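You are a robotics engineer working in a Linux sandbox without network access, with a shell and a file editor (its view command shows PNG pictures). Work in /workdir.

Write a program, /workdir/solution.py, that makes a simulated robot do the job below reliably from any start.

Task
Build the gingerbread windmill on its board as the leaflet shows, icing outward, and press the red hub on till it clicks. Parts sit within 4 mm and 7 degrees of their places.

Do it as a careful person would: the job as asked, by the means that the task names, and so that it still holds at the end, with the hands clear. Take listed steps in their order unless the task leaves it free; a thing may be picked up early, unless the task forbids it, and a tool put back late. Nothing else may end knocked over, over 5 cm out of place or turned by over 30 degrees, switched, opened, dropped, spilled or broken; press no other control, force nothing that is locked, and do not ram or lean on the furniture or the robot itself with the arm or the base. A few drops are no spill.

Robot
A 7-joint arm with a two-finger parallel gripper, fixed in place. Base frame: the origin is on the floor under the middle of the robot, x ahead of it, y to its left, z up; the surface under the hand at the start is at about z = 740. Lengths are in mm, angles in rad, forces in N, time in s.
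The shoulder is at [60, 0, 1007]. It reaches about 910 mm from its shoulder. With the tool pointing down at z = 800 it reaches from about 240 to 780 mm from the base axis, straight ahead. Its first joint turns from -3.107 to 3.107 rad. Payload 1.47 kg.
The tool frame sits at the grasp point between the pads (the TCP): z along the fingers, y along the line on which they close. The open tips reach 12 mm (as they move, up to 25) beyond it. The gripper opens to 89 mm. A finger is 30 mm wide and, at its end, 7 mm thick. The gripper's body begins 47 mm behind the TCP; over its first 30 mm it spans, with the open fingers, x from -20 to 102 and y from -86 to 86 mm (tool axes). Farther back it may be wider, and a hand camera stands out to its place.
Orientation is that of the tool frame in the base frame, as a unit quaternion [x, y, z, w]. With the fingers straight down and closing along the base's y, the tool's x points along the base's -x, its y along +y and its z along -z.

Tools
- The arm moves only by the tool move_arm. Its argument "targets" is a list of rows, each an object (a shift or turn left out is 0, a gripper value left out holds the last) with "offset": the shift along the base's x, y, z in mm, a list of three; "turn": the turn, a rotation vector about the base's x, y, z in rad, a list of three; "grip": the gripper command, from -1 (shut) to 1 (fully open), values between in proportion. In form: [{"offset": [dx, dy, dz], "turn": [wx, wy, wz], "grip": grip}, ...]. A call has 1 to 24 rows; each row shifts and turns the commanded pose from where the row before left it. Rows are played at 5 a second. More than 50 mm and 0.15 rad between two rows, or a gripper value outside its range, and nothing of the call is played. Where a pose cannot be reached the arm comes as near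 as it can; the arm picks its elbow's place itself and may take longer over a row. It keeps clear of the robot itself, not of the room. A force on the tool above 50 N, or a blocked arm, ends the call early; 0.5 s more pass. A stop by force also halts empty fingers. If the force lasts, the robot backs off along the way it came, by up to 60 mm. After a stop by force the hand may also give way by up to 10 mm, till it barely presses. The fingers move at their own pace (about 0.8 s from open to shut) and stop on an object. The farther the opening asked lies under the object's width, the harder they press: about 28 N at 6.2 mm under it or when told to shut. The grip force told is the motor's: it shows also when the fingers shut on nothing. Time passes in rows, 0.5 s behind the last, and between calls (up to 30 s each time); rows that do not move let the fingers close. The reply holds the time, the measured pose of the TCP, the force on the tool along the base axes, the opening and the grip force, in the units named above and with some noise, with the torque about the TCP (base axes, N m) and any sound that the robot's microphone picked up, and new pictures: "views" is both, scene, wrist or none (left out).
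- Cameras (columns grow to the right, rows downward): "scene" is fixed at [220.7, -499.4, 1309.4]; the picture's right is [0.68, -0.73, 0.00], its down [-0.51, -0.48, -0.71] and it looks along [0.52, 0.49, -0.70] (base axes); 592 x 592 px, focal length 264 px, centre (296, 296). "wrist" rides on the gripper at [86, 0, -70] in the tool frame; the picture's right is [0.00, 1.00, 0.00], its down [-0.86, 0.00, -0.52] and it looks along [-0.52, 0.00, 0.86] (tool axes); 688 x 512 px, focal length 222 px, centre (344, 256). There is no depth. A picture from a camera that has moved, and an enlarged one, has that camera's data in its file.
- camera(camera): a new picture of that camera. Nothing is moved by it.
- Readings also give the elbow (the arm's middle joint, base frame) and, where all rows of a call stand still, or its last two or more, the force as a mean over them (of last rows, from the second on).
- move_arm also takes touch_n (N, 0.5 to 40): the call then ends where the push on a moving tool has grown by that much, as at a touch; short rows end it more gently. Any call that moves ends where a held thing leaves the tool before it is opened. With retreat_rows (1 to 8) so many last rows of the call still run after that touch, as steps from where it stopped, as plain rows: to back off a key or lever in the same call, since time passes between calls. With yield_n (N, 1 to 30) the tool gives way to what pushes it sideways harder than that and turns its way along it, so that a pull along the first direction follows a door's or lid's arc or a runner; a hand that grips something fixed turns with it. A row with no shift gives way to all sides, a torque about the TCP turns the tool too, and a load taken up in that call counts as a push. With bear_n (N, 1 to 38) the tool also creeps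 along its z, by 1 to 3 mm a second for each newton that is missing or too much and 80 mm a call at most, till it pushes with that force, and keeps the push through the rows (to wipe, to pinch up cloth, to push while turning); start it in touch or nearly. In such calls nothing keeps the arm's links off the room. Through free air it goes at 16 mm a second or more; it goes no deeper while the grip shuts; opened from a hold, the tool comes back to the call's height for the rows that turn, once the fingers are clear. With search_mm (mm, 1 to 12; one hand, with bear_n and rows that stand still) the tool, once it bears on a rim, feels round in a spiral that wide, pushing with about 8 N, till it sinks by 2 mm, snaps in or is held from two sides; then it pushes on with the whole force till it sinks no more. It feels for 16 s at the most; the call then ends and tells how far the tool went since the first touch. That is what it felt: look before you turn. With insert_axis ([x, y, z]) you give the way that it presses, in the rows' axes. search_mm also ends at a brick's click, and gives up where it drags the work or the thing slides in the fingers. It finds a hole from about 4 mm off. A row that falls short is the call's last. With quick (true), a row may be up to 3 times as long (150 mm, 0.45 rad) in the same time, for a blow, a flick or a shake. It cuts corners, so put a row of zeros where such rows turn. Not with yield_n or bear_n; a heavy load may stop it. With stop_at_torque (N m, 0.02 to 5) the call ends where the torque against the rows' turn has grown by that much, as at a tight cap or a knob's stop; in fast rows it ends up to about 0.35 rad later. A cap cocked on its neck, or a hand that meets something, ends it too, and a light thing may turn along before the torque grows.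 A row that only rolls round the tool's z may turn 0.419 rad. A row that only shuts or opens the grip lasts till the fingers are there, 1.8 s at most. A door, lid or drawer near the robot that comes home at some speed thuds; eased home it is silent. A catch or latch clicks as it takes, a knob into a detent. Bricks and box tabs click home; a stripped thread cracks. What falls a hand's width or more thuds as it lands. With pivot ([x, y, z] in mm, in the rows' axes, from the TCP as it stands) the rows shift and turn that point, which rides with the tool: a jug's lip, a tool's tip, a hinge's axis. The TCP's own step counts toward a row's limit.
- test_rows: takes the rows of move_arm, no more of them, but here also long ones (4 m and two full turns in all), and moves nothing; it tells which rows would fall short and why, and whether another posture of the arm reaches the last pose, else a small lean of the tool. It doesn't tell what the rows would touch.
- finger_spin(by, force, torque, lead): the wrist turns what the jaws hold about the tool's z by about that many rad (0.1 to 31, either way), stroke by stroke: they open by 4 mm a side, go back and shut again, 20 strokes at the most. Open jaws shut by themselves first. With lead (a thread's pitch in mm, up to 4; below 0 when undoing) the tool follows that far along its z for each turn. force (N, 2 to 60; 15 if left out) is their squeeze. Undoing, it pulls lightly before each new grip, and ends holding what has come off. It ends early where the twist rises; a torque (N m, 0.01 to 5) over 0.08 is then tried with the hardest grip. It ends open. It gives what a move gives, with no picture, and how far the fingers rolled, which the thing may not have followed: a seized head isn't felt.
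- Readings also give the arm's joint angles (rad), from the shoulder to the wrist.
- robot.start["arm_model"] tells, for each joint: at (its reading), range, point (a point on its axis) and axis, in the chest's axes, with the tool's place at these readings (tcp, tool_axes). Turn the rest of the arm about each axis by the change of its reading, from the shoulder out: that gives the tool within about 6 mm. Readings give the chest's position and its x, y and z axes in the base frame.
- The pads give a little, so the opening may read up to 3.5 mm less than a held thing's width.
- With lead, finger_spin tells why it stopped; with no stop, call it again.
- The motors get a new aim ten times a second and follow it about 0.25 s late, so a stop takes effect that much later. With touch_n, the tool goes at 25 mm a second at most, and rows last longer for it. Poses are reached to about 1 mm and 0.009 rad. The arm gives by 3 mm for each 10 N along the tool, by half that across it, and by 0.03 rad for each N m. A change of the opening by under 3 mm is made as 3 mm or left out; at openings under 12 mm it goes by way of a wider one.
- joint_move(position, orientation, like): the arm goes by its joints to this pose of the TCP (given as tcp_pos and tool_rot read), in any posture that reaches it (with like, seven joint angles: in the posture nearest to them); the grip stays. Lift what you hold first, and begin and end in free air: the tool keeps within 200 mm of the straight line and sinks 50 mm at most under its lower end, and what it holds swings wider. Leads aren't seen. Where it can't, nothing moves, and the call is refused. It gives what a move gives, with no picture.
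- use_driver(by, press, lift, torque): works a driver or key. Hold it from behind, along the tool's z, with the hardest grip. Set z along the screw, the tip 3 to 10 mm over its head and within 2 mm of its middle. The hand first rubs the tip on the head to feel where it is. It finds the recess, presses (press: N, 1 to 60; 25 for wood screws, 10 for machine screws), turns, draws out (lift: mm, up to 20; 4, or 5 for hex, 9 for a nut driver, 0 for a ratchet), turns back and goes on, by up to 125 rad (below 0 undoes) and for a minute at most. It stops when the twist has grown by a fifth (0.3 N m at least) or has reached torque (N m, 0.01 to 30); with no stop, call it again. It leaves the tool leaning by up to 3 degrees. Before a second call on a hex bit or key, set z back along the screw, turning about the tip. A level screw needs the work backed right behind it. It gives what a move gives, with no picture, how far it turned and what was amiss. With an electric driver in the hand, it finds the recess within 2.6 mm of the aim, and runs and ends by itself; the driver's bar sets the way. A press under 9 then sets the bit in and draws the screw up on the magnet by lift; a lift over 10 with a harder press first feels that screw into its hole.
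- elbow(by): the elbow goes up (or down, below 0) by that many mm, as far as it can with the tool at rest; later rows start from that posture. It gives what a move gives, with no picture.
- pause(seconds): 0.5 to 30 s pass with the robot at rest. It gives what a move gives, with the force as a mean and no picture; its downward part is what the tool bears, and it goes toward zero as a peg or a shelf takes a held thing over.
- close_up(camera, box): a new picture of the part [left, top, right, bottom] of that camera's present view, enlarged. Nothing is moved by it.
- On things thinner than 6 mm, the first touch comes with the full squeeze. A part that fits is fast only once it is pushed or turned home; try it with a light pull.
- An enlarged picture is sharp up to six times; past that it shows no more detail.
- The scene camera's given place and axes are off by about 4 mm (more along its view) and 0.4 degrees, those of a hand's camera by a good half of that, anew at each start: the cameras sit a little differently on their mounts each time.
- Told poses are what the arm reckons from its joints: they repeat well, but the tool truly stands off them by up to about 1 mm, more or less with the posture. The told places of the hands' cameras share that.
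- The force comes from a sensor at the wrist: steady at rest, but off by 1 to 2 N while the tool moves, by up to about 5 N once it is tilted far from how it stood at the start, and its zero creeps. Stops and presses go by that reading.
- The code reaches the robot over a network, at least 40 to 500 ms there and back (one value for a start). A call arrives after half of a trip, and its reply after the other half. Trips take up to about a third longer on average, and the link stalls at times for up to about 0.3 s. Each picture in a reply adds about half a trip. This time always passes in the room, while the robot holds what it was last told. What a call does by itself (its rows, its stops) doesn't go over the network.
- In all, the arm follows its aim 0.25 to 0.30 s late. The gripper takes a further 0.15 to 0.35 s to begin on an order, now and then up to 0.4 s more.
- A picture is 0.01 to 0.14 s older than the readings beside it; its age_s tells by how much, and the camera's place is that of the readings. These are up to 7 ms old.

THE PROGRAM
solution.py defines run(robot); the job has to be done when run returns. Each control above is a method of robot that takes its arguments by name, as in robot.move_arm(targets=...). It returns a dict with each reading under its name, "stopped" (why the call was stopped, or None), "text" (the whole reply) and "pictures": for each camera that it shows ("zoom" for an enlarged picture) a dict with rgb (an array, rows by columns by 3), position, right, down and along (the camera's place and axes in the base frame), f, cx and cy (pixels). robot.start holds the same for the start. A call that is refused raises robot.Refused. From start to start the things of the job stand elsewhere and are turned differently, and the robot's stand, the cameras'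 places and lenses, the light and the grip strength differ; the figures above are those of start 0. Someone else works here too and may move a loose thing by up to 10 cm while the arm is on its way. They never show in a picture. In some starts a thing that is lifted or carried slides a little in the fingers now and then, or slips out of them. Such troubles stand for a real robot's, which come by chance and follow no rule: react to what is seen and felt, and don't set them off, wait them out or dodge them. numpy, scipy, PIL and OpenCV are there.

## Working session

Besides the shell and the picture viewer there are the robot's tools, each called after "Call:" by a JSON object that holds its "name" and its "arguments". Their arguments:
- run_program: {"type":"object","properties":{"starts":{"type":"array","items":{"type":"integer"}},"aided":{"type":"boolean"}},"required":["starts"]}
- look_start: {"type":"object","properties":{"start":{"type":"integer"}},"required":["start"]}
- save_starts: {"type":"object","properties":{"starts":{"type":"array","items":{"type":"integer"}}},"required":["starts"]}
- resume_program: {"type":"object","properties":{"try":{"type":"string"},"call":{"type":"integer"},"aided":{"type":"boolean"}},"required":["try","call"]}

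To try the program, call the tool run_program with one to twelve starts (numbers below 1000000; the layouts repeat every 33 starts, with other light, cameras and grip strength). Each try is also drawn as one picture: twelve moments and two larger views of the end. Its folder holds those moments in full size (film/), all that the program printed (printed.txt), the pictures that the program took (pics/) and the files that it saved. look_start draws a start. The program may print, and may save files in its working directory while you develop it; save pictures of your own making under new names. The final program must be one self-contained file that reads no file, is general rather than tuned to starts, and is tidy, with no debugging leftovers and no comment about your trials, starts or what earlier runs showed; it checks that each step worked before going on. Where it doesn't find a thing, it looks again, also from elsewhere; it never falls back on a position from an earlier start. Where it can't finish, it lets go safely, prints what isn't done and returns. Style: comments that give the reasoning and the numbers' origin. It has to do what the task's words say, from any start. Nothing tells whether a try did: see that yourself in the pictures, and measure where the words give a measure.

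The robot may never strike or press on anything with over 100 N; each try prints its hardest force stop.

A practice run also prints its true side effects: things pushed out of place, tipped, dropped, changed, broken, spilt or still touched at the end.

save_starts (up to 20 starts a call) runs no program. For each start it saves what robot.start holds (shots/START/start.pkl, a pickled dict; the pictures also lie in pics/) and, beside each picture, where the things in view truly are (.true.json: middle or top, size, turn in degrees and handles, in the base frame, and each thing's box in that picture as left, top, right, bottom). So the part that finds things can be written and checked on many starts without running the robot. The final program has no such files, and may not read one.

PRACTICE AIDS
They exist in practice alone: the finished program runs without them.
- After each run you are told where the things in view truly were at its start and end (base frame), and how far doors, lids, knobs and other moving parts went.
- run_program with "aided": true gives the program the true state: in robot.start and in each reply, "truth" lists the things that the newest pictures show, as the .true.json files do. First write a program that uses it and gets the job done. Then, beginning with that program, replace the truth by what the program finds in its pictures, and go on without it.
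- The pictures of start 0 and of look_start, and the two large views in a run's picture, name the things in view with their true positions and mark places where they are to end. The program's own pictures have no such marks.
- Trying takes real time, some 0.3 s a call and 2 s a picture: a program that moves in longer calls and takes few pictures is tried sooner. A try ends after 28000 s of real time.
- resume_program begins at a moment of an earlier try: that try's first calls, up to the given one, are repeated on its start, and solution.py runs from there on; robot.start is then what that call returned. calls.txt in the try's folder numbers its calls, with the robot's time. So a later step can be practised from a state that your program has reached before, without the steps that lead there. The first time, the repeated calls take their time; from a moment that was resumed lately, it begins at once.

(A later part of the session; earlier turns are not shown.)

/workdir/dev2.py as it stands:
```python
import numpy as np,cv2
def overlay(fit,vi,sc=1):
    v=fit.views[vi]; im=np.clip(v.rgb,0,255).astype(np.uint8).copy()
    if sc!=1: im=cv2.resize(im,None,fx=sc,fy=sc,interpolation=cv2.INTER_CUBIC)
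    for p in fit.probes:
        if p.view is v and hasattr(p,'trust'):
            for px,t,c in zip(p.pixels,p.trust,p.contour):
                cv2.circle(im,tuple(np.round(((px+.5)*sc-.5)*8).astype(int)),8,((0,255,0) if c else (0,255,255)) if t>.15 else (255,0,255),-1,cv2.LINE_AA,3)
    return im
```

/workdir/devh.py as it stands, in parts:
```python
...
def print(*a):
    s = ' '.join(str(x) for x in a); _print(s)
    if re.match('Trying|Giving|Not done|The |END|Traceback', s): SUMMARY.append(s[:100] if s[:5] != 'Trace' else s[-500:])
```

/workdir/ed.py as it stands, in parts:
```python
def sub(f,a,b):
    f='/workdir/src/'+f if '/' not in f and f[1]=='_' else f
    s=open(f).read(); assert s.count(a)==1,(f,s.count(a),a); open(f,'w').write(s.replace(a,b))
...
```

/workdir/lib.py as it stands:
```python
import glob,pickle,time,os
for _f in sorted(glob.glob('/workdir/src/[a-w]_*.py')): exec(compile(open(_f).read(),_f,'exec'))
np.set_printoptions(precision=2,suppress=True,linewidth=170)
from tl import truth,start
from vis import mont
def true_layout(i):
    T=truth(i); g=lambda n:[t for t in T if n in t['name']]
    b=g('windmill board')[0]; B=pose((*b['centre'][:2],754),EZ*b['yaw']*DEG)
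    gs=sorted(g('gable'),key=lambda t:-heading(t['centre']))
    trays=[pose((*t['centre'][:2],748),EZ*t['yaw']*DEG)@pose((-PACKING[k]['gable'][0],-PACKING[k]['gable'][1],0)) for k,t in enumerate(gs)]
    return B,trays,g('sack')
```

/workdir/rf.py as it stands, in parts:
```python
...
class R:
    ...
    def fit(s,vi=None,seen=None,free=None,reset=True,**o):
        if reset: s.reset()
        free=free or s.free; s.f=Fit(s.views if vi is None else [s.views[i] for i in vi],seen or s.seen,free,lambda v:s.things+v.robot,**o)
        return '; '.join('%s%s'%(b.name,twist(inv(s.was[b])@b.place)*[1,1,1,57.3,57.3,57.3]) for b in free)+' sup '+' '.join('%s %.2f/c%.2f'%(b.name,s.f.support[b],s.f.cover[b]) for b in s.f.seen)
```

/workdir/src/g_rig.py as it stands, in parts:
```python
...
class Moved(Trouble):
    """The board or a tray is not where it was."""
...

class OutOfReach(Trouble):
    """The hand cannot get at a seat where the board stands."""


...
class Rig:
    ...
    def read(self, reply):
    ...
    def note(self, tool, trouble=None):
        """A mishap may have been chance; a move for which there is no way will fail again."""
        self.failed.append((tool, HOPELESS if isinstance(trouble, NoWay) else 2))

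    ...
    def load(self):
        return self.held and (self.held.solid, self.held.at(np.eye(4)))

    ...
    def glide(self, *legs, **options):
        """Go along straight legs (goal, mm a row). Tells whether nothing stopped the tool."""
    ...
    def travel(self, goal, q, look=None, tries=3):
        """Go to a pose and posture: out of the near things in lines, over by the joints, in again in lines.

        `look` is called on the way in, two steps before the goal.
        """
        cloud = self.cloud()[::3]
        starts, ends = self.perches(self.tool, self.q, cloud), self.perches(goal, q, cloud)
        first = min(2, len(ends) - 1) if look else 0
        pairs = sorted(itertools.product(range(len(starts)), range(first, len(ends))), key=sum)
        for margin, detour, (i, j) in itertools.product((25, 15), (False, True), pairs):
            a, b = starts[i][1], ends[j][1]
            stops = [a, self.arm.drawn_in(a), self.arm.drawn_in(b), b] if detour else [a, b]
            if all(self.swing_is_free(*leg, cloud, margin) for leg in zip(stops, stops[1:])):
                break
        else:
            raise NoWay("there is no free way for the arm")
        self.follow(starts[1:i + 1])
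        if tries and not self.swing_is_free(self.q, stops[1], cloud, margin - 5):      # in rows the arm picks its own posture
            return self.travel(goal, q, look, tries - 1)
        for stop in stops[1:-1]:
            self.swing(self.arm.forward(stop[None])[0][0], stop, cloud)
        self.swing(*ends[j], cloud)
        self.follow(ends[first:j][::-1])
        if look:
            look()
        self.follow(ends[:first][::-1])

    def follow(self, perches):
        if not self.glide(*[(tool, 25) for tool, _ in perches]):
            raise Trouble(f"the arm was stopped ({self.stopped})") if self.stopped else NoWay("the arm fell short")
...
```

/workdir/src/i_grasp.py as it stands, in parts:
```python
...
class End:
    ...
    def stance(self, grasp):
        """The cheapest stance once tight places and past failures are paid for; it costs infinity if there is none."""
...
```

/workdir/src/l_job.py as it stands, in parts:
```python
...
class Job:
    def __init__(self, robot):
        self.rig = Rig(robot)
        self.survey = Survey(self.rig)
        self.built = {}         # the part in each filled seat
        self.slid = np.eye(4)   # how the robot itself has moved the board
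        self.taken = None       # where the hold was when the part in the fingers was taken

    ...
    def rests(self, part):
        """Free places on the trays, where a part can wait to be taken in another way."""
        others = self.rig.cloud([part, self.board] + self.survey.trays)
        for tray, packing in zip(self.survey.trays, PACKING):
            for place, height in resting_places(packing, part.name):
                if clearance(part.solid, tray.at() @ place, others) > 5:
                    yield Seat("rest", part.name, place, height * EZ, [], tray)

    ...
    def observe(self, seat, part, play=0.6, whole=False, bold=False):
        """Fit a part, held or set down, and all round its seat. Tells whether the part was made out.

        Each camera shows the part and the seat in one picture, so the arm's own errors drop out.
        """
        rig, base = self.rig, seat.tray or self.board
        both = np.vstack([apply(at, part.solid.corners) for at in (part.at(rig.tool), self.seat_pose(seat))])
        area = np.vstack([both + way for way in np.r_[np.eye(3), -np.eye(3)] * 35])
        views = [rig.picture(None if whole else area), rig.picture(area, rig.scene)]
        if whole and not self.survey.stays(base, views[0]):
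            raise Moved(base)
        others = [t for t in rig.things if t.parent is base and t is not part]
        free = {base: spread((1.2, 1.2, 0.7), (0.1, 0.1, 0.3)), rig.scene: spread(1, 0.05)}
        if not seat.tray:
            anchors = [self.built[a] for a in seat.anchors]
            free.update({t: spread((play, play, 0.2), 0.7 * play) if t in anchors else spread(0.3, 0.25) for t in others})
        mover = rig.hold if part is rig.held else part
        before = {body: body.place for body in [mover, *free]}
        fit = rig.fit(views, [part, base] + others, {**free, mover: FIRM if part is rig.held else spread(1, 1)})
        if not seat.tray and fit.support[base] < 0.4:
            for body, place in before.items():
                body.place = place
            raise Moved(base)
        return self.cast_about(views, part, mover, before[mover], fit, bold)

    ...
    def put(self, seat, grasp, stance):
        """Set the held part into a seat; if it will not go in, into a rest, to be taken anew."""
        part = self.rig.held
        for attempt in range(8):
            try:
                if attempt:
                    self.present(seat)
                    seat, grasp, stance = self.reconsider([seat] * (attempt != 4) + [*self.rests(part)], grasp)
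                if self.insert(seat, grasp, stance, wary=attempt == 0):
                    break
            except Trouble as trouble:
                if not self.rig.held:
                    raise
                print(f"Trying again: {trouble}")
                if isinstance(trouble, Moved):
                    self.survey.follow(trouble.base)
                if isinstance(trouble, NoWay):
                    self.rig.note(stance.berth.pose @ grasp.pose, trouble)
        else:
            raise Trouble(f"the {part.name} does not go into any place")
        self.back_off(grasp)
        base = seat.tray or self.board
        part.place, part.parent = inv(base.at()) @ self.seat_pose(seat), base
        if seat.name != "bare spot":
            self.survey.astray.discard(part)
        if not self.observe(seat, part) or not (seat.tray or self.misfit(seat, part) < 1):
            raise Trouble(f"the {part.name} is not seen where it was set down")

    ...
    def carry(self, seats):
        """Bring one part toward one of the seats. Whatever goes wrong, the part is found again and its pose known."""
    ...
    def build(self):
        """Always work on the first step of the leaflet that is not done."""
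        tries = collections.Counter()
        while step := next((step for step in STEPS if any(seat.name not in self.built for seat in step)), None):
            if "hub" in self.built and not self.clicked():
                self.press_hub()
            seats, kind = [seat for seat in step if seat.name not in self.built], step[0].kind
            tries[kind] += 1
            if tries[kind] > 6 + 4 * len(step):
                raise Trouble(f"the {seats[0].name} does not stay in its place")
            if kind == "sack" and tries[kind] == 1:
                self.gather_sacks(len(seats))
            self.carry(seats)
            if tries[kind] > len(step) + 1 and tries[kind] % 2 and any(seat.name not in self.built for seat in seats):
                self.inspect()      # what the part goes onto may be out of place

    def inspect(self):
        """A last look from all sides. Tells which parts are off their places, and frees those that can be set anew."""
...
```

View /workdir/m.png

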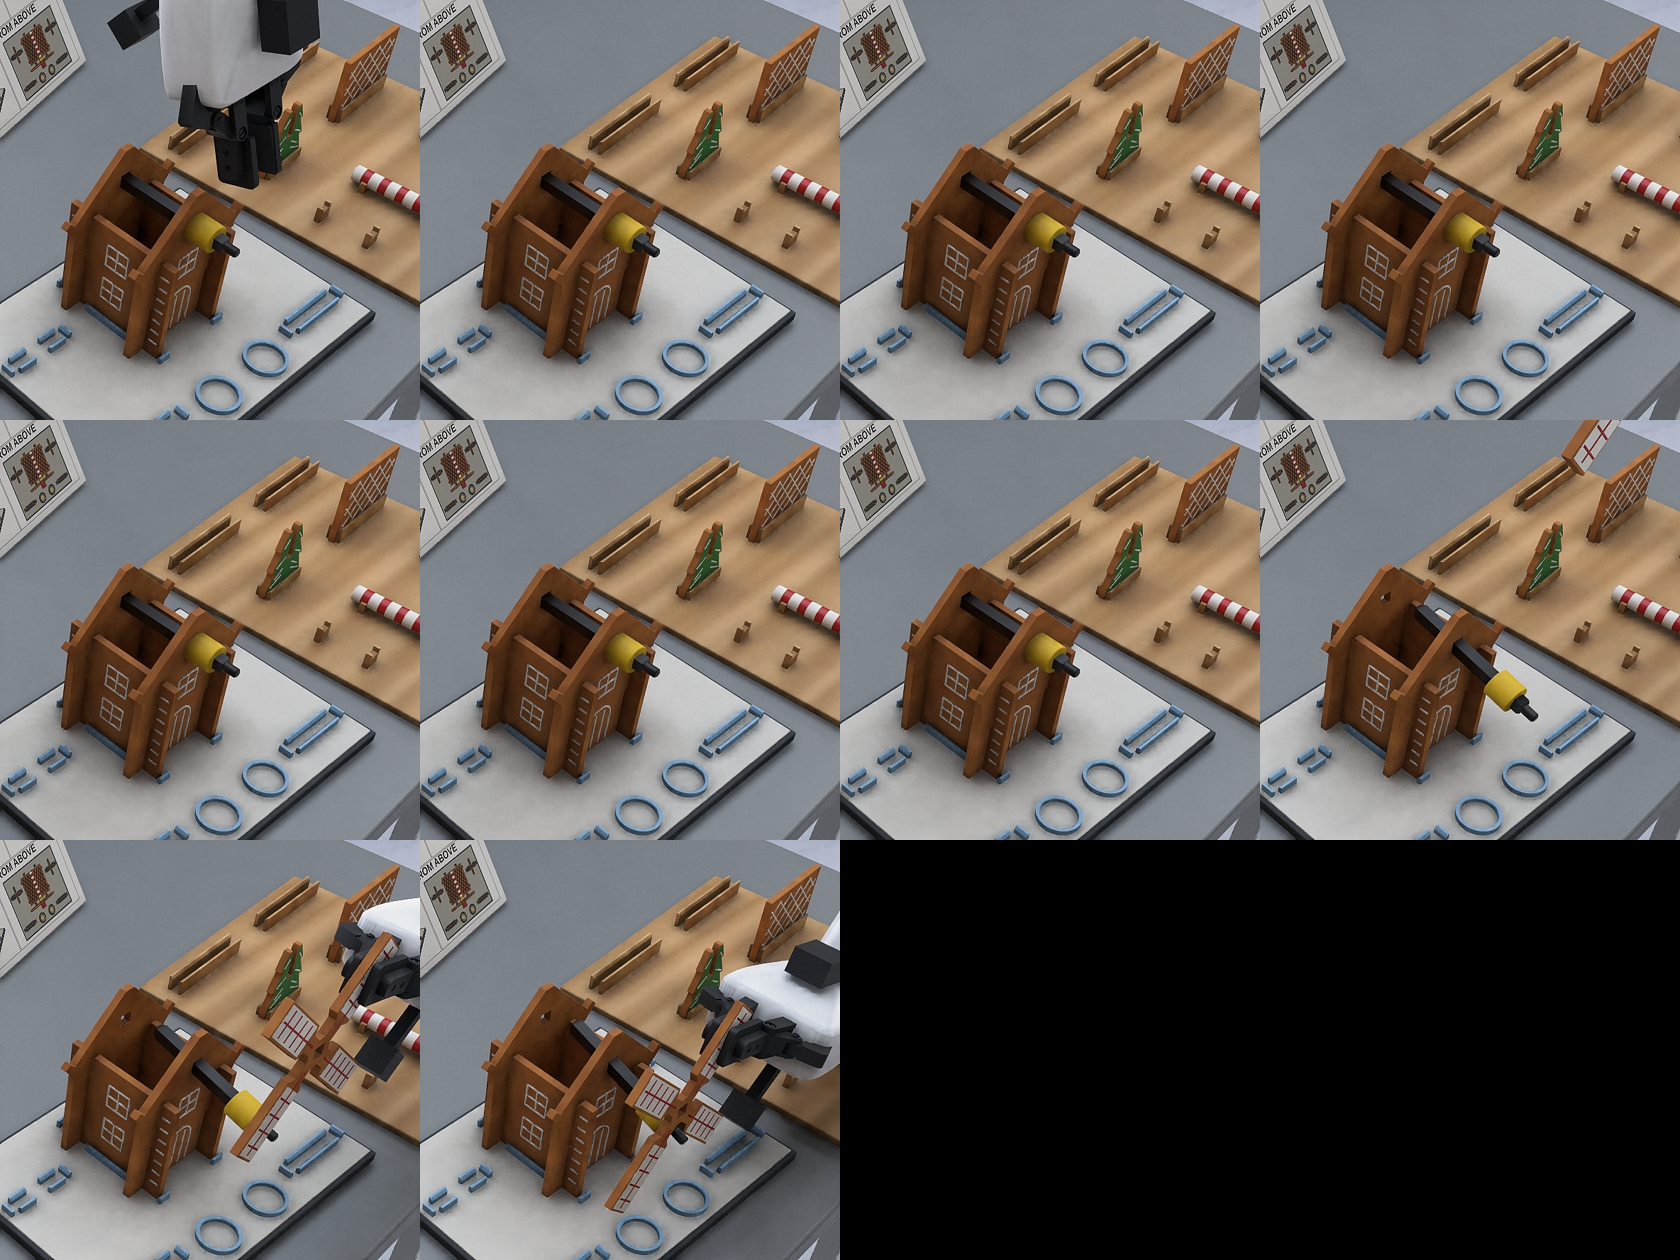

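```bash
cd /workdir && cat rf.py; sed -n '/^class Fit/,$p' src/d_vision.py; sed -n 365,382p src/l_job.py
```

```text
# replay of saved fits
from lib import *
from dev2 import overlay
SO=dict(SOLIDS,tray0=TRAYS[0],tray1=TRAYS[1],leaflet=LEAFLET)
class R:
    def __init__(s,f):
        D=pickle.load(open(f,'rb')); B=s.B=[Body(n,SO.get(k),p) for n,k,p,_ in D['bodies']]
        for b,(_,_,_,par) in zip(B,D['bodies']): b.parent=None if par is None else HAND if isinstance(par,str) else B[par]
        s.things=[B[i] for i in D['things']]; s.seen=[B[i] for i in D['seen']]; s.free={B[i]:v for i,v in D['free'].items()}; s.was={b:b.place for b in B}; s.views=[]
        for im,f,c,m,tool,rob in D['views']:
            v=View.__new__(View); v.rgb=cv2.imdecode(im,1).astype(np.float32)/.7; v.f,v.centre,v.mount,v.tool=f,c,B[m],tool; v.size=np.array(v.rgb.shape[1::-1]); v.robot=[]
            for faces,par in rob:
                so=Solid(); so.faces=faces; P=np.vstack([x[0][0] for x in faces]); so.edges=[(p,p,EX,EX,'hand',False,False) for p in P]; v.robot.append(Body('r',so.done(),np.eye(4),HAND if par else None))
            s.views.append(v)
        s.by={b.name:b for b in B}
    def reset(s):
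        for b,p in s.was.items(): b.place=p
    def fit(s,vi=None,seen=None,free=None,reset=True,**o):
        if reset: s.reset()
        free=free or s.free; s.f=Fit(s.views if vi is None else [s.views[i] for i in vi],seen or s.seen,free,lambda v:s.things+v.robot,**o)
        return '; '.join('%s%s'%(b.name,twist(inv(s.was[b])@b.place)*[1,1,1,57.3,57.3,57.3]) for b in free)+' sup '+' '.join('%s %.2f/c%.2f'%(b.name,s.f.support[b],s.f.cover[b]) for b in s.f.seen)
class Fit:
    """Moves bodies till their edges lie on those in the pictures.

    `free` gives, for each body that may move, the spread (six numbers, in its own frame) of what
    is known about its pose. `seen` are the bodies whose edges count, `hiding(view)` all that may
    stand in the way. Afterwards `support[body]` is the share of a body's contour that was found,
    `length[body]` how much of it was in sight, `cover[body]` the share of its area that has
    the right colour, and `spread[body]` the doubt that is left.
    """

    def __init__(self, views, seen, free, hiding, search=True, passes=3):
        self.views, self.seen, self.free, self.hiding = views, seen, list(free), hiding
        self.sigma = np.maximum(np.concatenate([free[body] for body in self.free]), 1e-5)
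        self.prior = [body.place for body in self.free]
        self.cov = np.diag(self.sigma ** 2)
        self.support = {body: 0.0 for body in seen}
        self.length, self.cover = dict(self.support), dict(self.support)
        for number in range(passes):
            if not self.look(wide=number == 0):
                break
            self.settle(self.search() if search and number == 0 else np.zeros(len(self.sigma)))
        doubt = np.sqrt(np.diag(self.cov)).reshape(-1, 6)
        self.spread = dict(zip(self.free, doubt))

    def merit(self, body):
        """The length of contour that was found, less that which was not."""
        return (2 * self.support[body] - 1) * self.length[body]

    def shows(self, body):
        """Whether the body is there. Piping, blurred, takes the right colour from up to 70 % of an iced face."""
        return self.support[body] > 0.45 and self.cover[body] > (0.25 if body.solid.decor.any() else 0.5)

    def look(self, wide):
        self.probes, right, area = [], 0, 0
        for view in self.views:
            near, owner, stuffs = view.render(self.seen + [b for b in self.hiding(view) if b not in self.seen])
            shown = (owner >= 0) & (owner < len(self.seen))
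            right = right + np.bincount(owner[shown], likeness(view.rgb[shown], stuffs[shown]), len(self.seen))
            area = area + np.bincount(owner[shown], minlength=len(self.seen))
            for body in self.seen:
                probes = Probes(view, body, near)
                if len(probes.edge) >= 6:
                    probes.J = probes.jacobian(self.free)
                    doubt = np.sqrt(((probes.J * self.sigma) ** 2).sum(1))
                    probes.scan(3 * np.percentile(doubt, 75) if wide else 1.5 * view.f / np.median(probes.depth))
                    self.probes.append(probes)
        self.cover = dict(zip(self.seen, right / (area + 30)))
        return bool(self.probes)

    def search(self, draws=900):
        """Body after body: the best of many poses drawn from its prior, then again and again round the best."""
        random, step = np.random.default_rng(0), np.zeros(len(self.sigma))
        for first in range(0, len(step), 6):
            own = np.s_[first:first + 6]
            sigma, moving = self.sigma[own], [p for p in self.probes if p.J[:, own].any()]
            # Edges that wait for no later body are the surest guide, if there are enough of them.
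            probes = [p for p in moving if not p.J[:, first + 6:].any()]
            probes = probes if sum(p.span.sum() for p in probes) > 150 else moving
            if not probes or sigma.max() < 0.5:
                continue
            tries = random.normal(size=(draws, 6)) * sigma * np.linspace(0, 1.5, draws)[:, None]
            for narrow in (0.35, 0.2, 0.12, 0.06, 0.03):
                score = sum(p.score(p.J @ step + tries @ p.J[:, own].T, narrow * p.offsets[-1] / 3) for p in probes)
                # A step of one spread has to gain 2 mm of edge, and a 250th of all that is found.
                score -= (2 + 0.004 * score.max()) * np.sum((tries / sigma) ** 2, 1)
                best = tries[np.argsort(-score)[:30]]
                steps = random.normal(size=tries.shape) * sigma * narrow * random.uniform(0.2, 1.5, (draws, 1))
                tries = np.vstack([best, (np.repeat(best, draws // 30, 0) + steps)[30:]])
            step[own] = tries[0]
        return step

    def settle(self, step):
        """Weighted least squares, with ever less patience for edges that lie off."""
        moved = np.concatenate([twist(inv(T) @ body.place) for T, body in zip(self.prior, self.free)])
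        for patience in (2.5, 2.0, 1.6, 1.3, 1.0, 1.0):
            normal, right = np.diag(self.sigma ** -2.0), -moved / self.sigma ** 2
            for p in self.probes:
                # An edge is good to some 0.2 mm or half a pixel, and its errors persist over some 8 mm.
                error = np.hypot(0.2 * p.view.f / p.depth, 0.5 * p.step / 0.7)
                p.found, p.trust = p.match(p.J @ step, 1.3 * patience * error)
                weight = p.trust * p.span / 8 / error ** 2
                # Glare and rounded edges swell or shrink a whole contour by as much, so that tells nothing.
                swell = weight * p.contour
                pull = p.J.T * weight - np.outer(p.J.T @ swell, swell) / (swell.sum() + np.median(error) ** -2)
                normal += pull @ p.J
                right += pull @ p.found
            step = np.linalg.solve(normal, right)
        self.cov = np.linalg.inv(normal)
        for body, d in zip(self.free, step.reshape(-1, 6)):
            body.place = body.place @ pose(d[:3], d[3:])
        for body in self.seen:
            own = [p for p in self.probes if p.body is body]
            self.length[body] = sum(p.span @ p.contour for p in own)
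            found = sum((p.span * p.contour) @ np.minimum(p.trust / 0.3, 1) for p in own)
            self.support[body] = found / (self.length[body] + 1e-6)

    def present(self, seat):
        """Hold the part up over its seat, turned so that the scene camera sees much of it, and fit it there."""
        rig, part = self.rig, self.rig.held
        over = shifted(rig.tool, self.seat_pose(seat)[:3, 3] - part.at(rig.tool)[:3, 3])
        tools = np.array([shifted(over, EZ * lift + rig.inward(over) * near) @ pose(turn=over[2, :3] * turn * DEG)
                          for lift, near in ((70, 0), (130, 0), (200, 0), (130, 100), (200, 200))
                          for turn in (0, 30, -30, 60, -60, 90, -90)])
        q, strain = rig.arm.postures(tools)
        shown = np.array([rig.shown(T, p) if np.isfinite(s) and rig.free([T], 25) else 0
                          for T, p, s in zip(tools, q, strain)])
        rig.visit(tools[[k for k in np.argsort(-shown) if shown[k] > 0.6 * shown.max()]], 25)
        if not self.observe(seat, part, bold=True) and rig.squeeze() < 0.4:
            raise Dropped(f"the {rig.let_go().name} is no longer in the fingers")

    def advance(self, goal, way, start):
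        """Bring the held part along a way to a goal, from `start` mm before it. Tells how far it falls short.

        A push from above is borne by the board; one from the side tips the house at some 2 N.
```

```bash
cd /workdir && cat src/j_survey.py src/k_seats.py
```

```text
# -------------------------------------------------------- surveying the table

BOARD_TOP, TRAY_TOP = TABLE + 14, TABLE + 8
# Bearings (degrees) and distance from the shoulder of the spots from which the whole table is looked over.
SWEEPS = ((-35, 25, 85), 400), ((115, 55, -5, -65), 480), ((-50, 10, 70), 300)
PLAIN = 0.7         # a wrong pose explains no more than some 0.6 of a part's contour


class Survey:
    """Finds the board, the trays with their parts, the leaflet and the sacks, and finds things again."""

    def __init__(self, rig):
        self.rig = rig
        self.board, self.trays, self.parts = Body("board", SOLIDS["board"], np.eye(4)), [], []
        self.astray = set()     # the parts that no rack or seat holds in a known pose

    def begin(self):
        rig, views = self.rig, []
        rig.jaws(89)
        rig.glide((shifted(rig.tool, EZ * max(1, TABLE + 370 - rig.tool[2, 3])), 45))
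        for sweep in SWEEPS:
            views += self.sweep(*sweep)
            rig.things, self.trays = [self.board], []
            if self.find_board(views, rig.arm.shoulder, 900) and self.find_trays(views) and self.find_leaflet(views):
                break
        if not self.trays:
            raise Trouble("the board and the two trays were not found")
        learn_wood(views, rig.things)
        for spot in self.likely_spots("sack", views):
            self.add(Body("sack", SOLIDS["sack"], pose((*spot[:2], TRAY_TOP if self.base_under(spot) else TABLE))))
        self.calibrate(views)

    def add(self, part):
        self.parts.append(part)
        self.rig.things.append(part)
        return part

    def riders(self, base):
        """A tray or the board, and all that stands on it."""
        return [thing for thing in self.rig.things if thing.rides_on(base)]

    # Looking

    def sweep(self, bearings, radius):
        """Look down from 500 mm, which is above all that stands on the table."""
        rig, views = self.rig, []
        for bearing in bearings:
            spot = rig.arm.shoulder * (1, 1, 0) + level(bearing * DEG) * radius + EZ * TABLE
            if rig.visit([rig.aimed(spot, 0, -slope, 500) for slope in (6, 12, 18, 24)]):
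                views.append(rig.picture())
        return views

    def look_round(self, spot, size, sides=((0, 22), (0, 0), (0, -22))):
        """Pictures of all within `size` of a spot, from some sides (slope and bank) and by the scene camera."""
        rig, views = self.rig, []
        area = spot + size * np.array(list(itertools.product((-1, 1), (-1, 1), (-0.2, 0.7))))
        for slope, bank in sides:
            if rig.visit([rig.aimed(spot, 0, slope + lean, distance, bank)
                          for distance in size + np.array([130, 230, 330]) for lean in (0, -15, 15, -30, 30, 42)], 50):
                if not rig.held and rig.opening < 80:       # open fingers hide less
                    rig.jaws(89)
                views.append(rig.picture(area))
        return views + [rig.picture(area, rig.scene)]

    def balance(self, views):
        """The board's icing tells the colour of the light; the tints are given for icing at a grey of 185."""
        icing = np.vstack([view.rgb[view.render([self.board] + view.robot)[2] == STUFFS.index("icing")] for view in views])
        if len(icing) > 500:
            cast = np.float32(np.median(icing, 0) / 185)
            views[0].mount.white = views[0].mount.white * cast
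            for view in views:
                view.rgb /= cast

    # The large things

    def find_board(self, views, centre, reach):
        rig, board, riders = self.rig, self.board, self.riders(self.board)
        chart = Chart(views, lambda view: [t for t in rig.hiding(view) if t not in riders], centre, reach, 6)
        built = [("bread", apply(t.place, t.solid.cloud[::12]), 0.2) for t in riders if t.name in ("wall", "gable")]
        for _, board.place in chart.search(board_marks() + built, BOARD_TOP, range(0, 360, 3), 2):
            if not self.trays:
                self.balance(views)
            if rig.fit(views, riders, {board: spread((5, 5, 1), (0, 0, 2))}).support[board] > 0.4:
                return True
        return False

    def find_tray_again(self, tray, views):
        """An emptied tray looks much the same after a quarter turn, so it is taken to have turned by less than an eighth."""
        rig, riders = self.rig, self.riders(tray)
        chart = Chart(views, lambda view: [t for t in rig.hiding(view) if t not in riders], tray.place[:3, 3], 350, 6)
        yaws = heading(tray.place[:3, 0]) / DEG + np.arange(-42, 43, 3)
        for _, tray.place in chart.search(tray_marks([(t.name, t.place) for t in riders]), TRAY_TOP, yaws, 2):
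            for doubt in (1, 0.4):
                fit = rig.fit(views, riders, {tray: doubt * spread((6, 6, 1), (0, 0, 2.5))})
            if fit.support[tray] > self.enough(tray):
                return True
        return False

    def enough(self, base):
        """The share of its contour by which the board or a tray is known; a tray's rails hardly show against it."""
        return 0.4 if base is self.board else 0.33

    def stays(self, base, view):
        """Whether a picture shows the board or a tray where it was, if it shows enough of it."""
        before = base.place
        fit = self.rig.fit([view], self.riders(base), {base: spread((3, 3, 1), (0, 0, 1))})
        (shift, turn), base.place = gap(before, base.place), before
        return fit.length[base] < 300 or (fit.support[base] > self.enough(base) and shift < 5 and turn < 2 * DEG)

    def follow(self, base):
        """Find the board or a tray again, with all that stands on it; someone may have moved it by up to 100 mm."""
        before, views = base.place, self.look_round(base.place[:3, 3], 270)
        if not (self.find_board(views, before[:3, 3], 330) if base is self.board else self.find_tray_again(base, views)):
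            base.place = before
            raise Trouble(f"the {base.name} was not found again")

    def find_trays(self, views):
        """The two trays look much alike, so they are told apart as a pair."""
        rig = self.rig
        chart = Chart(views, rig.hiding, self.board.at()[:3, 3], 750, 8)
        marks = [tray_marks([(kind, rack_pose(packing, kind)) for kind in packing]) for packing in PACKING]
        found = [chart.search(own, TRAY_TOP, range(0, 360, 5), 2, 250) for own in marks]
        pair = max((p for p in itertools.product(*found) if gap(p[0][1], p[1][1])[0] > 250),
                   key=lambda p: p[0][0] + p[1][0])
        if min(score for score, _ in pair) < 0.9:
            return False
        self.trays, self.parts = [Body("tray", solid, place) for solid, (_, place) in zip(TRAYS, pair)], []
        rig.things += self.trays
        for tray, packing in zip(self.trays, PACKING):
            for kind in packing:
                self.add(Body(kind, SOLIDS[kind], rack_pose(packing, kind), tray))
        self.fit_trays(views, spread((6, 6, 1), (0, 0, 2.5)))
        return True

    def fit_trays(self, views, doubt):
        for tray in self.trays:
            self.rig.fit(views, self.riders(tray), {tray: doubt})

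    def find_leaflet(self, views):
        """The leaflet stands near the board, facing the robot and in its way. From above only its foot shows."""
        rig, found = self.rig, []
        views = views + [rig.picture(camera=rig.scene)]
        self.balance(views[-1:])
        chart = Chart(views, rig.hiding, self.board.at()[:3, 3], 750, 8)
        for score, place in chart.search(leaflet_marks(), TRAY_TOP, range(0, 360, 5), 4, 150):
            if gap(place, self.board.at())[0] < 450 and place[:3, 1] @ rig.inward(place) < 0:
                leaflet = Body("leaflet", LEAFLET, place)
                for doubt in (1, 0.4):
                    fit = rig.fit(views, [leaflet], {leaflet: doubt * spread((15, 15, 1), (0, 0, 5))})
                if fit.support[leaflet] > 0.4:
                    found.append((score + fit.support[leaflet], leaflet))
        if found:
            rig.things.append(max(found, key=lambda f: f[0])[1])
        return bool(found)

    def calibrate(self, overview):
        """The cameras' true places: the bare board must lie still when the wrist camera sees it from all sides,
        and the scene camera must see the board and the trays where that one does."""
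        rig, board = self.rig, self.board
        for _ in range(3):
            views, sides, middle = [], [], board.at()[:3, 3]
            for turn, slope, bank in ((0, 15, 0), (0, -15, 35), (90, -31, 0), (180, -31, 0), (-90, -31, 0), (0, -15, -35)):
                if rig.visit([rig.aimed(middle, turn + aside, slope + lean, distance, bank) for distance in (220, 280)
                              for aside, lean in ((0, 0), (30, 0), (-30, 0), (0, 15), (0, -15), (0, -30))]):
                    if len(views) in (1, 3):
                        sides += [rig.picture(apply(t.at(), t.solid.corners), rig.scene) for t in [board] + self.trays]
                    views.append(rig.picture())
            before = board.place
            rig.fit(views, [board], {board: spread((4, 4, 1.5), (0.1, 0.1, 1)), rig.wrist: spread(2.5, 0.25)}, passes=4)
            if len(views) > 3 and all(self.stays(board, view) for view in views):
                self.balance(sides)
                self.fit_trays(overview, spread((3, 3, 0.5), (0, 0, 1)))
                known = [board] + [thing for tray in self.trays for thing in self.riders(tray)]
                if rig.fit(sides, known, {rig.scene: spread((4, 4, 6), 0.4)}).support[board] > 0.4:
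                    learn_wood(overview + views, rig.things)
                    learn_wood(sides, rig.things)
                    return
            rig.wrist.place, board.place = MOUNT, before
            self.follow(board)
        raise Trouble("the board was not seen well enough to set up the cameras")

    # Loose parts

    def base_under(self, point):
        """The tray or the board that lies under a point; None for the bare table."""
        return next((base for base in self.trays + [self.board]
                     if np.all(np.abs(apply(inv(base.at()), point)[:2]) < base.solid.high[:2] + 3)), None)

    def likely_spots(self, kind, views, but=None, tried=()):
        """The two likeliest spots on the whole table for a part of this kind, other than those already tried."""
        hull = Hull(views, lambda view: [t for t in self.rig.hiding(view) if t is not but], kind,
                    self.board.at()[:3, 3], 750, 54, 6)
        spots = []
        for _ in range(2 + len(tried)):
            for place in hull.search(1, 0) if len(spots) < 2 else ():
                hull.forget(place)
                spot = apply(place, hull.solid.middle)
                spots += [spot] * all(np.linalg.norm((spot - other)[:2]) > 50 for other in tried)
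        return spots

    def turn_hole(self, hub, views):
        """The hub's outline is the same from either end, but its hole is a third darker than the face round it.

        Turns the hub's model the way that the pictures show, and tells whether that was needed.
        """
        ring = np.array([level(angle * DEG)[[0, 2, 1]] for angle in range(0, 360, 30)])
        other_end, votes = pose(-16 * EY, EZ * np.pi), 0
        for view, (end, sign) in itertools.product(views, ((np.eye(4), 1), (other_end, -1))):
            at = hub.at(view.tool) @ end
            facing = unit(view.camera()[:3, 3] - at[:3, 3]) @ at[:3, 1]
            pixels, depth = view.project(apply(at, np.array([2.5 * ring, 8 * ring])))
            near = view.render([thing for thing in self.rig.hiding(view) if thing is not hub])[0]
            if facing > 0.3 and np.mean(view.inside(pixels, depth) & (view.sample(near, pixels) * depth < 1)) > 0.75:
                hole, face = np.median(view.sample(view.rgb, pixels).sum(-1), 1)
                votes += sign * facing * np.clip(0.85 - hole / face, -0.15, 0.15)
        if votes < -0.03:
            hub.place = hub.place @ other_end
        return votes < -0.03

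    def best_pose(self, part, views, spot, guesses):
        """Give a part the pose round a spot that explains most of its contour. Tells how much; 0 if there is none."""
        rig, found, before = self.rig, [], part.place
        for reach in (120, 240):
            hull = Hull(views, lambda view: [t for t in rig.hiding(view) if t is not part], part.name, spot, reach, 200, 4)
            batches = [look_alikes(part.name, place) for place in hull.search(4, 25 if part.name in AXES else 9)]
            for batch in batches[:1] + [guesses] * (reach < 240) + batches[1:]:
                for part.place in batch:
                    if rig.fit(views, [part], {part: spread(4, 8)}).support[part] > 0.3:
                        fit = rig.fit(views, [part], {part: spread(2, 4)})
                        # On the house a biscuit has no colour of its own to show, so a plain guess needs none.
                        backed_up = hull.backs(part.place) > 0.1 or (batch is guesses and fit.support[part] > PLAIN)
                        if fit.shows(part) and fit.length[part] > 60 and backed_up:
                            found.append((fit.merit(part), fit.support[part], part.place))
                if any(support > PLAIN for _, support, _ in found):
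                    break
            if found:
                break
        _, support, part.place = max(found, key=lambda f: f[0], default=(0, 0, before))
        return support

    def make_out(self, part, spot, guesses=()):
        """Look for a part round a spot; where it does not show plainly, again from nearer and from other sides.
        Gives the pictures, if it is there."""
        views = self.look_round(np.r_[spot[:2], TRAY_TOP], 150)
        support = self.best_pose(part, views, spot, guesses)
        if 0 < support <= PLAIN:
            spot = apply(part.place, part.solid.middle)
            views += self.look_round(spot, 40 + np.ptp(part.solid.corners, axis=0).max() / 2, ((10, 38), (-35, 0), (10, -38)))
            support = self.best_pose(part, views, spot, [part.place])
        if support and part.name == "hub":
            self.turn_hole(part, views)
        return views if support else None

    def locate(self, part, spot, guesses=()):
        """Find a loose part: near a spot first, then all over the table. Gives the pictures that show it."""
        part.place, part.parent = part.at(), None
        overview, sweeps, spots, tried = [], list(SWEEPS), [spot], []
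        while not (views := next(filter(None, (self.make_out(part, spot, guesses) for spot in spots)), None)):
            if not sweeps:
                raise Trouble(f"a {part.name} was not found")
            overview, tried = overview + self.sweep(*sweeps.pop(0)), tried + spots
            spots, guesses = self.likely_spots(part.name, overview, part, tried), ()
        part.place = righted(part.name, part.place, self.rig.inward(part.place))
        self.astray.add(part)
        part.parent = self.base_under(apply(part.place, part.solid.middle))
        if part.parent:
            part.place = inv(part.parent.at()) @ part.place
        return views

    def check_neighbours(self, part, views):
        """A part that falls may shift others along their grooves, or fell them."""
        for other in self.parts:
            before = other.at()
            if other is not part and (other.parent or other in self.astray) and gap(before, part.at())[0] < 220:
                place, fit = other.place, self.rig.fit(views, [other], {other: spread(2, 2)})
                shift, turn = gap(before, other.at())
                other.place = place
                if fit.length[other] > 200 and (fit.support[other] < 0.4 or shift > 4 or turn > 8 * DEG):
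                    self.locate(other, apply(before, other.solid.middle),
                                [before @ pose(EX * along) for along in (0, 10, -10, 20, -20, 32, -32)])

# ------------------------------------------------------- what the leaflet shows

# pose: of the part on the board (or on a tray); out: the shift that frees it; anchors: the parts that it goes onto.
Seat = collections.namedtuple("Seat", "name kind pose out anchors tray", defaults=[None])


def pair_of(kind, make, out, anchors=()):
    """The seats of a left and a right part; `make` gives the pose for the side's sign along the board's x."""
    return [Seat(f"{side} {kind}", kind, make(sign), out, [a.replace("*", side) for a in anchors])
            for side, sign in (("left", -1), ("right", 1))]


def roof_pose(sign):
    """A roof lies on the gables' 45 degree slopes, with its eave in their notches at (56.2, 98.2)."""
    return frame((sign * 56.2, 30, 98.2), sign * EY, (-sign, 0, 1)) @ pose(-HALF * EY)


WALLS, GABLES, FENCES = ["left wall", "right wall"], ["front gable", "back gable"], ["left fence", "right fence"]
STEPS = [
    pair_of("wall", lambda s: pose((34 * s, 30, 0), EZ * s * np.pi / 2), 7 * EZ),
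    [Seat("front gable", "gable", pose((0, -6, 0)), 100 * EZ, WALLS),
     Seat("back gable", "gable", pose((0, 66, 0), EZ * np.pi), 100 * EZ, WALLS)],
    [Seat("axle", "axle", pose((0, -9.5, RIDGE)), -86 * EY, GABLES)],
    [Seat("sail", "sail", pose((0, -10.2 - COLLAR - HALF, RIDGE)), -(PIN - COLLAR) * EY, ["axle"])],
    [Seat("hub", "hub", pose((0, -10.5 - STUB, RIDGE)), -(PIN - STUB) * EY, ["axle"])],
    pair_of("roof", roof_pose, 8 * EZ, GABLES),
    [Seat("stick", "stick", pose((0, 30, 158.3)), 6 * EZ, GABLES)],
    pair_of("fork", lambda s: pose((108 * s, 45, 0)), 7 * EZ),
    pair_of("point", lambda s: pose((108 * s, 45, 0), EZ * np.pi / 2), 72 * EZ, ["* fork"]),
    pair_of("fence", lambda s: pose((103 * s, -75, 0)), 7 * EZ),
    pair_of("sack", lambda s: pose((30 * s, -82, 0)), 5 * EZ)]
SEATS = {seat.name: seat for step in STEPS for seat in step}


def resting_places(packing, kind):
    """Poses in which a tray can take a part, and how high the part has to be lifted out of each."""
    if kind == "sack":      # two lanes between the grooves are bare on either tray
        return [(pose((x, y, 0)), 3) for x in (-110, 0, 110) for y in (0, 85)]
    places, solid = [(rack_pose(packing, kind), 14)] if kind in ("axle", "stick") and kind in packing else [], SOLIDS[kind]
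    for groove, way in itertools.product(sorted(set(packing) & set(GROOVES)), (0, np.pi)):
        spot, (half, height) = pose((*packing[groove], 0), EZ * way), GROOVES[groove]
        if kind == "hub" or (kind == "stick" and half > 40 and not way):    # they lie on the edges of the two rails
            above = height + np.sqrt(solid.high[0] ** 2 - SLOT ** 2)
            places.append((spot @ pose(EZ * above, EZ * np.pi / 2) @ pose(-solid.middle), 3))
        elif kind in GROOVES and GROOVES[kind][0] < half + 8:
            places.append((spot @ pose(EZ * RESTING.get(kind, (0,))[0]), height))
            for side in (1, -1) if kind in ("wall", "roof") else ():        # these can also stand on an end
                places.append((spot @ pose(EZ * solid.high[0], EY * side * np.pi / 2) @ pose(-EZ * solid.middle[2]), height))
    return places


def twins(kind):
    """Turns after which a part looks the same (some of them, where it is round)."""
    flips = [np.eye(4), pose(turn=EZ * np.pi)]
    quarters = [pose(turn=EY * k * np.pi / 2) for k in range(4)]
    rolls = [pose(turn=EY * a * DEG) for a in (0, 20, -20, 40, -40)]
    return dict(fork=flips, point=flips, fence=flips, axle=quarters, hub=rolls, roof=[np.eye(4), pose(74 * EZ, EY * np.pi)],
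                sail=[a @ b for a in quarters for b in flips], stick=[a @ b for a in rolls[:3] for b in flips],
                sack=[pose(turn=EZ * a * DEG) for a in range(0, 360, 30)]).get(kind, flips[:1])


def righted(kind, place, toward):
    """Of the poses in which a part looks the same, that with its z axis most upward, or else toward the robot."""
    turns = [pose(turn=EY * a * DEG) for a in range(0, 360, 5)] if AXES.get(kind) == 1 else twins(kind)
    return max((place @ turn for turn in turns), key=lambda T: T[:3, 2] @ (EZ + 0.2 * toward))


def releases(kind):
    """Where, seen from its seat, a part may be let go, and what that costs."""
    if kind == "roof":
        # A finger is under the roof, so it is set into the notches steeper and falls the last bit.
        return [(0.6 * (a / 20) ** 2, pose((0, HALF, 2 * HALF * np.sin(a * DEG)), EX * a * DEG) @ pose(-HALF * EY))
                for a in (4, 10, 15, 20, 25, 30, 36)]
    lifts = (0, 2, 4) if kind in ("stick", "point") else (0,)
    return [(0.08 * lift, pose(EZ * lift) @ twin) for lift in lifts for twin in twins(kind)]


@functools.lru_cache(maxsize=None)
def contacts(name, anchor):
    """The points of an anchor, in its own frame, that a seated part touches or nearly so."""
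    seat, other = SEATS[name], SEATS[anchor]
    part = apply(inv(other.pose) @ seat.pose, SOLIDS[seat.kind].cloud)
    points = SOLIDS[other.kind].cloud
    return points[np.argsort(cKDTree(part).query(points)[0])[:40]]
```

```bash
cd /workdir && cat > t51.py <<'E'
import sys,glob,re
from rf import *
for run in sys.argv[1:]:
    txt=open(f'runs/{run}/printed.txt').read()
    for f in sorted(glob.glob(f'runs/{run}/fit*.pkl')):
        D=pickle.load(open(f,'rb')); n=int(f[-7:-4])
        if run=='050_start43' and n>135: break
        names=[D['bodies'][i][0] for i in D['seen']]
        if len(D['views'])!=2 or len(names)<3 or names[1]!='board': continue
        if not any(D['bodies'][i][0]=='hold' for i in D['free']): continue
        an=[i for i,s in D['free'].items() if abs(s[0]-0.6)<1e-6]
        if not an: continue
        r=R(f); r.fit()
        print(run,n,names[0],' | '.join('%s %.2f/%d c%.2f'%(r.B[i].name,r.f.support[r.B[i]],r.f.length[r.B[i]],r.f.cover[r.B[i]]) for i in an),flush=True)
E
export OMP_NUM_THREADS=1; (python3 t51.py 050_start43 050_start62 050_start63 > a.txt &  python3 t51.py 050_start77 050_start78 050_start87 > b.txt; wait); cat a.txt b.txt | awk '{print}' | grep -E "sail|hub|point" | cut -c5- | column -c 200; cat a.txt b.txt | grep -vE "sail|hub|point" | grep -oE "[a-z]+ [0-9.]+/[0-9]+ c[0-9.]+" | sort -k2 | head -8
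```

```text
gable 0.38/239 c0.91
gable 0.42/140 c0.90
gable 0.49/408 c0.93
gable 0.53/65 c0.83
gable 0.54/374 c0.89
gable 0.65/183 c0.76
gable 0.67/234 c0.89
gable 0.67/446 c0.90bash: column: command not found
```

```bash
cd /workdir && cat a.txt b.txt | grep -E "sail|hub|point" | cut -c10- | paste - - -
```

```text
43 113 sail axle 0.08/260 c0.15	43 116 sail axle 0.02/411 c0.08	43 119 sail axle 0.06/235 c0.15
43 125 sail axle 0.06/286 c0.09	43 130 sail axle 0.03/316 c0.11	43 135 sail axle 0.04/237 c0.11
62 89 sail axle 0.66/384 c0.72	62 92 sail axle 0.67/374 c0.67	62 119 hub axle 0.61/146 c0.64
62 122 hub axle 0.61/145 c0.64	62 239 point fork 0.66/1256 c0.73	62 248 point fork 0.78/1099 c0.78
62 263 point fork 0.70/1313 c0.75	62 272 point fork 0.81/1185 c0.79	63 124 sail axle 0.82/472 c0.86
63 133 sail axle 0.84/411 c0.85	63 139 sail axle 0.83/471 c0.87	63 156 sail axle 0.81/447 c0.84
63 203 hub axle 0.82/242 c0.86	63 206 hub axle 0.84/222 c0.87	63 380 point fork 0.55/775 c0.70
63 389 point fork 0.75/554 c0.73	63 398 point fork 0.60/386 c0.63	63 408 point fork 0.54/745 c0.70
63 417 point fork 0.76/555 c0.73	63 432 point fork 0.56/730 c0.69	63 441 point fork 0.79/590 c0.75
77 87 sail axle 0.72/434 c0.76	77 90 sail axle 0.70/314 c0.67	77 123 hub axle 0.56/150 c0.57
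77 132 hub axle 0.60/151 c0.61	77 260 point fork 0.53/683 c0.59	77 269 point fork 0.75/591 c0.70
77 284 point fork 0.63/1302 c0.74	77 293 point fork 0.80/1092 c0.79	78 96 sail axle 0.74/354 c0.79
78 99 sail axle 0.76/337 c0.78	78 132 hub axle 0.58/106 c0.61	78 135 hub axle 0.63/119 c0.65
78 257 point fork 0.68/1270 c0.73	78 266 point fork 0.76/1129 c0.77	78 281 point fork 0.71/1280 c0.75
78 290 point fork 0.83/1206 c0.80	87 85 sail axle 0.82/470 c0.79	87 94 sail axle 0.84/440 c0.75
87 127 hub axle 0.86/239 c0.74	87 136 hub axle 0.81/236 c0.64	87 268 point fork 0.59/615 c0.50
87 277 point fork 0.78/481 c0.70	87 292 point fork 0.58/1183 c0.68	87 301 point fork 0.71/1054 c0.73
```

```bash
cd /workdir && cat > t51.py <<'E'
import sys,glob,re
from rf import *
for run in sys.argv[1:]:
    cnt=0
    for f in sorted(glob.glob(f'runs/{run}/fit*.pkl')):
        D=pickle.load(open(f,'rb')); n=int(f[-7:-4])
        if run=='050_start43' and n>112: break
        names=[D['bodies'][i][0] for i in D['seen']]
        if len(D['views'])!=2 or len(names)<3 or names[1]!='board': continue
        r=R(f); r.fit(); cnt+=1
        low=['%s %.2f/%d c%.2f'%(b.name,r.f.support[b],r.f.length[b],r.f.cover[b]) for b in r.seen[2:] if r.f.support[b]<.36 and r.f.length[b]>60]
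        if low: print(run,n,names[0],' | '.join(low),flush=True)
    print(run,cnt)
E
export OMP_NUM_THREADS=1; (python3 t51.py 050_start43 050_start62 050_start63 048_start50 > a.txt &  python3 t51.py 050_start77 050_start78 050_start87 048_start64 048_start65 > b.txt; wait); cat a.txt b.txt | head -70
```

```text
050_start43 16
050_start62 263 point roof 0.30/338 c0.35
050_start62 299 fence fence 0.27/81 c0.18
050_start62 53
050_start63 54
048_start50 199 roof axle 0.31/183 c0.45
048_start50 208 roof axle 0.34/190 c0.24
048_start50 214 roof axle 0.28/64 c0.60
048_start50 55
050_start77 314 fence fork 0.32/93 c0.40
050_start77 56
050_start78 281 point roof 0.30/350 c0.36
050_start78 55
050_start87 346 fence gable 0.31/143 c0.92
050_start87 53
048_start64 201 fork roof 0.13/94 c0.53
048_start64 210 fork roof 0.19/271 c0.58
048_start64 228 fork roof 0.19/111 c0.58
048_start64 262 fork roof 0.31/119 c0.65
048_start64 338 fork roof 0.32/149 c0.66
048_start64 344 point roof 0.25/326 c0.32
048_start64 353 point roof 0.33/138 c0.62
048_start64 362 point roof 0.32/136 c0.60
048_start64 386 point fork 0.34/125 c0.43
048_start64 407 fence roof 0.32/151 c0.60
048_start64 410 fence roof 0.32/151 c0.60
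048_start64 498 sack roof 0.18/98 c0.44
048_start64 507 sack roof 0.13/97 c0.50
048_start64 516 sack roof 0.13/97 c0.53
048_start64 575 sack roof 0.36/214 c0.60
048_start64 584 sack roof 0.31/151 c0.59
048_start64 593 sack roof 0.31/152 c0.61
048_start64 58
048_start65 53
```

```bash
cd /workdir && cat ed.py | head -20; python3 - <<'E'
from ed import *
sub('d_vision','''    def look(self, wide):''','''    def lacks(self, body):
        """Whether the body is plainly not there, though it would be in sight."""
        return self.length[body] > 100 and self.support[body] < 0.15 and self.cover[body] < 0.35

    def look(self, wide):''')
sub('g_rig','''class OutOfReach(Trouble):''','''class Unseated(Trouble):
    """A part that was in its seat is no longer there."""


class OutOfReach(Trouble):''')
sub('g_rig','''        self.follow(ends[:first][::-1])

    def follow(self, perches):
        if not self.glide(*[(tool, 25) for tool, _ in perches]):''','''        self.follow(ends[:first][::-1], touch_n=5)

    def follow(self, perches, **options):
        if not self.glide(*[(tool, 25) for tool, _ in perches], **options):''')
sub('l_job','''            raise Moved(base)
        return self.cast_about''','''            raise Moved(base)
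        for name, other in self.built.items():
            if part is rig.held and other in others and fit.lacks(other) and other not in self.missed:
                self.missed.append(other)
                raise Unseated(f"the {name} is no longer in its place")
        return self.cast_about''')
sub('l_job','''        self.slid = np.eye(4)   #''','''        self.missed = []        # parts that have gone missing from their seats
        self.slid = np.eye(4)   #''')
sub('l_job','''                if isinstance(trouble, NoWay):
                    self.rig.note(stance.berth.pose @ grasp.pose, trouble)
''','''                if isinstance(trouble, NoWay):
                    self.rig.note(stance.berth.pose @ grasp.pose, trouble)
                if isinstance(trouble, Unseated):
                    seat = next(self.rests(part), seat)
''')
sub('l_job','''            self.carry(seats)
            if tries[kind] > len(step) + 1 and tries[kind] % 2 and any(seat.name not in self.built for seat in seats):
                self.inspect()      # what the part goes onto may be out of place
''','''            missed = len(self.missed)
            self.carry(seats)
            stuck = tries[kind] > len(step) + 1 and tries[kind] % 2 and any(seat.name not in self.built for seat in seats)
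            if stuck or self.missed[missed:]:
                self.inspect()      # what the part goes onto may be out of place
''')
E
cat sm.py; python3 sm.py runs/050_start78 | cut -c1-200 | grep -v "^ take\|^ put\|left" | tail -50
```

```text
def sub(f,a,b):
    f='/workdir/src/'+f if '/' not in f and f[1]=='_' else f
    s=open(f).read(); assert s.count(a)==1,(f,s.count(a),a); open(f,'w').write(s.replace(a,b))
def cut(f,a,b,new):
    "replace from the start of a up to (not including) the start of b"
    f='/workdir/src/'+f if '/' not in f and f[1]=='_' else f
    s=open(f).read(); i=s.index(a); j=len(s) if b is None else s.index(b,i+1); open(f,'w').write(s[:i]+new+s[j:])
# sm.py run_dirs : short logs (only steps with something unusual)
import sys,re
for d in sys.argv[1:]:
    print('###',d); blocks=re.split(r'(?m)^(?===)',open(d+'/printed.txt').read()); quiet=[]
    for b in blocks:
        L=[l for l in b.split('\n') if l.strip() and not l.startswith('  fit') and not (re.match(r'   #\d+ \w+ F',l) and not re.search('heard|blocked|left the|force on|short',l)) and 'keys' not in l]
        odd=[l for l in L if re.search(r'Trying|Giving|SHOVE|PRESENT|LOCATE|FOLLOW|SLIDE|INJECT|Trace|Error|Not done|gentle|heard: (?!snap)|left (\d\d|[2-9])|BUILT',l)]
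        if b.startswith('==') and not odd: quiet.append(L[0].split(' at ')[0][3:].replace(' ','_')); continue
        if quiet: print('ok:',' '.join(quiet)); quiet=[]
        for l in L:
            if l.startswith('END'): print(l); break
            l=re.sub(r' q \[.*','',l); l=re.sub(r'\s+',' ',l)
            if l.startswith('BUILT'):
                bad=[p for p in l[6:].split('; ') if p and max(abs(float(x)) for x in re.search(r'\[(.*)\]',p)[1].split())>2]
                l='BUILT %d, >2mm: %s'%(l.count('['),'; '.join(bad))
            print(l[:200])
### runs/050_start78
ok: wall
Trying again: the wall may have slid in the fingers
 PRESENT
Trying again: the wall slipped out of the fingers
 LOCATE wall near [422. -62. 906.] #95
 found at [422. -62. 804.] y [ 0.94 -0.34 -0. ] z [0. 0. 1.] board
ok: gable front_gable axle sail hub hub
== roof at call 324 t 502
Trying again: the roof is not seen where it was set down
 LOCATE roof near [486. -85. 882.] #355
 found at [486. -85. 882.] y [-0.67 0.23 -0.71] z [-0.67 0.23 0.71] board
 PRESENT
 LOCATE sack near [334. 272. 740.] #646
 found at [335. 275. 767.] y [-0.03 1. -0. ] z [-0.01 0. 1. ] tray
 LOCATE sack near [ 444. -102. 654.] #670
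 found at [479. 394. 759.] y [-0.03 1. 0. ] z [-0. -0. 1.] None
== sack at call 711 t 1124
 gentle 26.9 open 27.2 grip 1.3 True
Trying again: the sack is not as it was seen
 LOCATE sack near [335. 274. 767.] #753
 found at [345. 199. 767.] y [-0.12 0.99 -0. ] z [-0.01 0. 1. ] tray
 gentle 26.9 open 27.2 grip 0.5 True
Trying again: the sack slipped out of the fingers
 LOCATE sack near [344. 199. 770.] #793
 found at [344. 200. 767.] y [-0.1 0.99 0. ] z [-0.01 -0. 1. ] tray
 gentle 26.9 open 26.2 grip 0.6 True
== inspect at call 855 t 1381
The windmill is built, and the hub has clicked.
BUILT 18, >2mm: sail [ 1. -2.4 -1.8] 1; hub [ 2.3 -1.8 -0.8] 1
END call 868 t 1409.9Traceback (most recent call last):
  File "<stdin>", line 2, in <module>
  File "/workdir/ed.py", line 3, in sub
    s=open(f).read(); assert s.count(a)==1,(f,s.count(a),a); open(f,'w').write(s.replace(a,b))
      ~~~~^^^
FileNotFoundError: [Errno 2] No such file or directory: '/workdir/src/d_vision'
```

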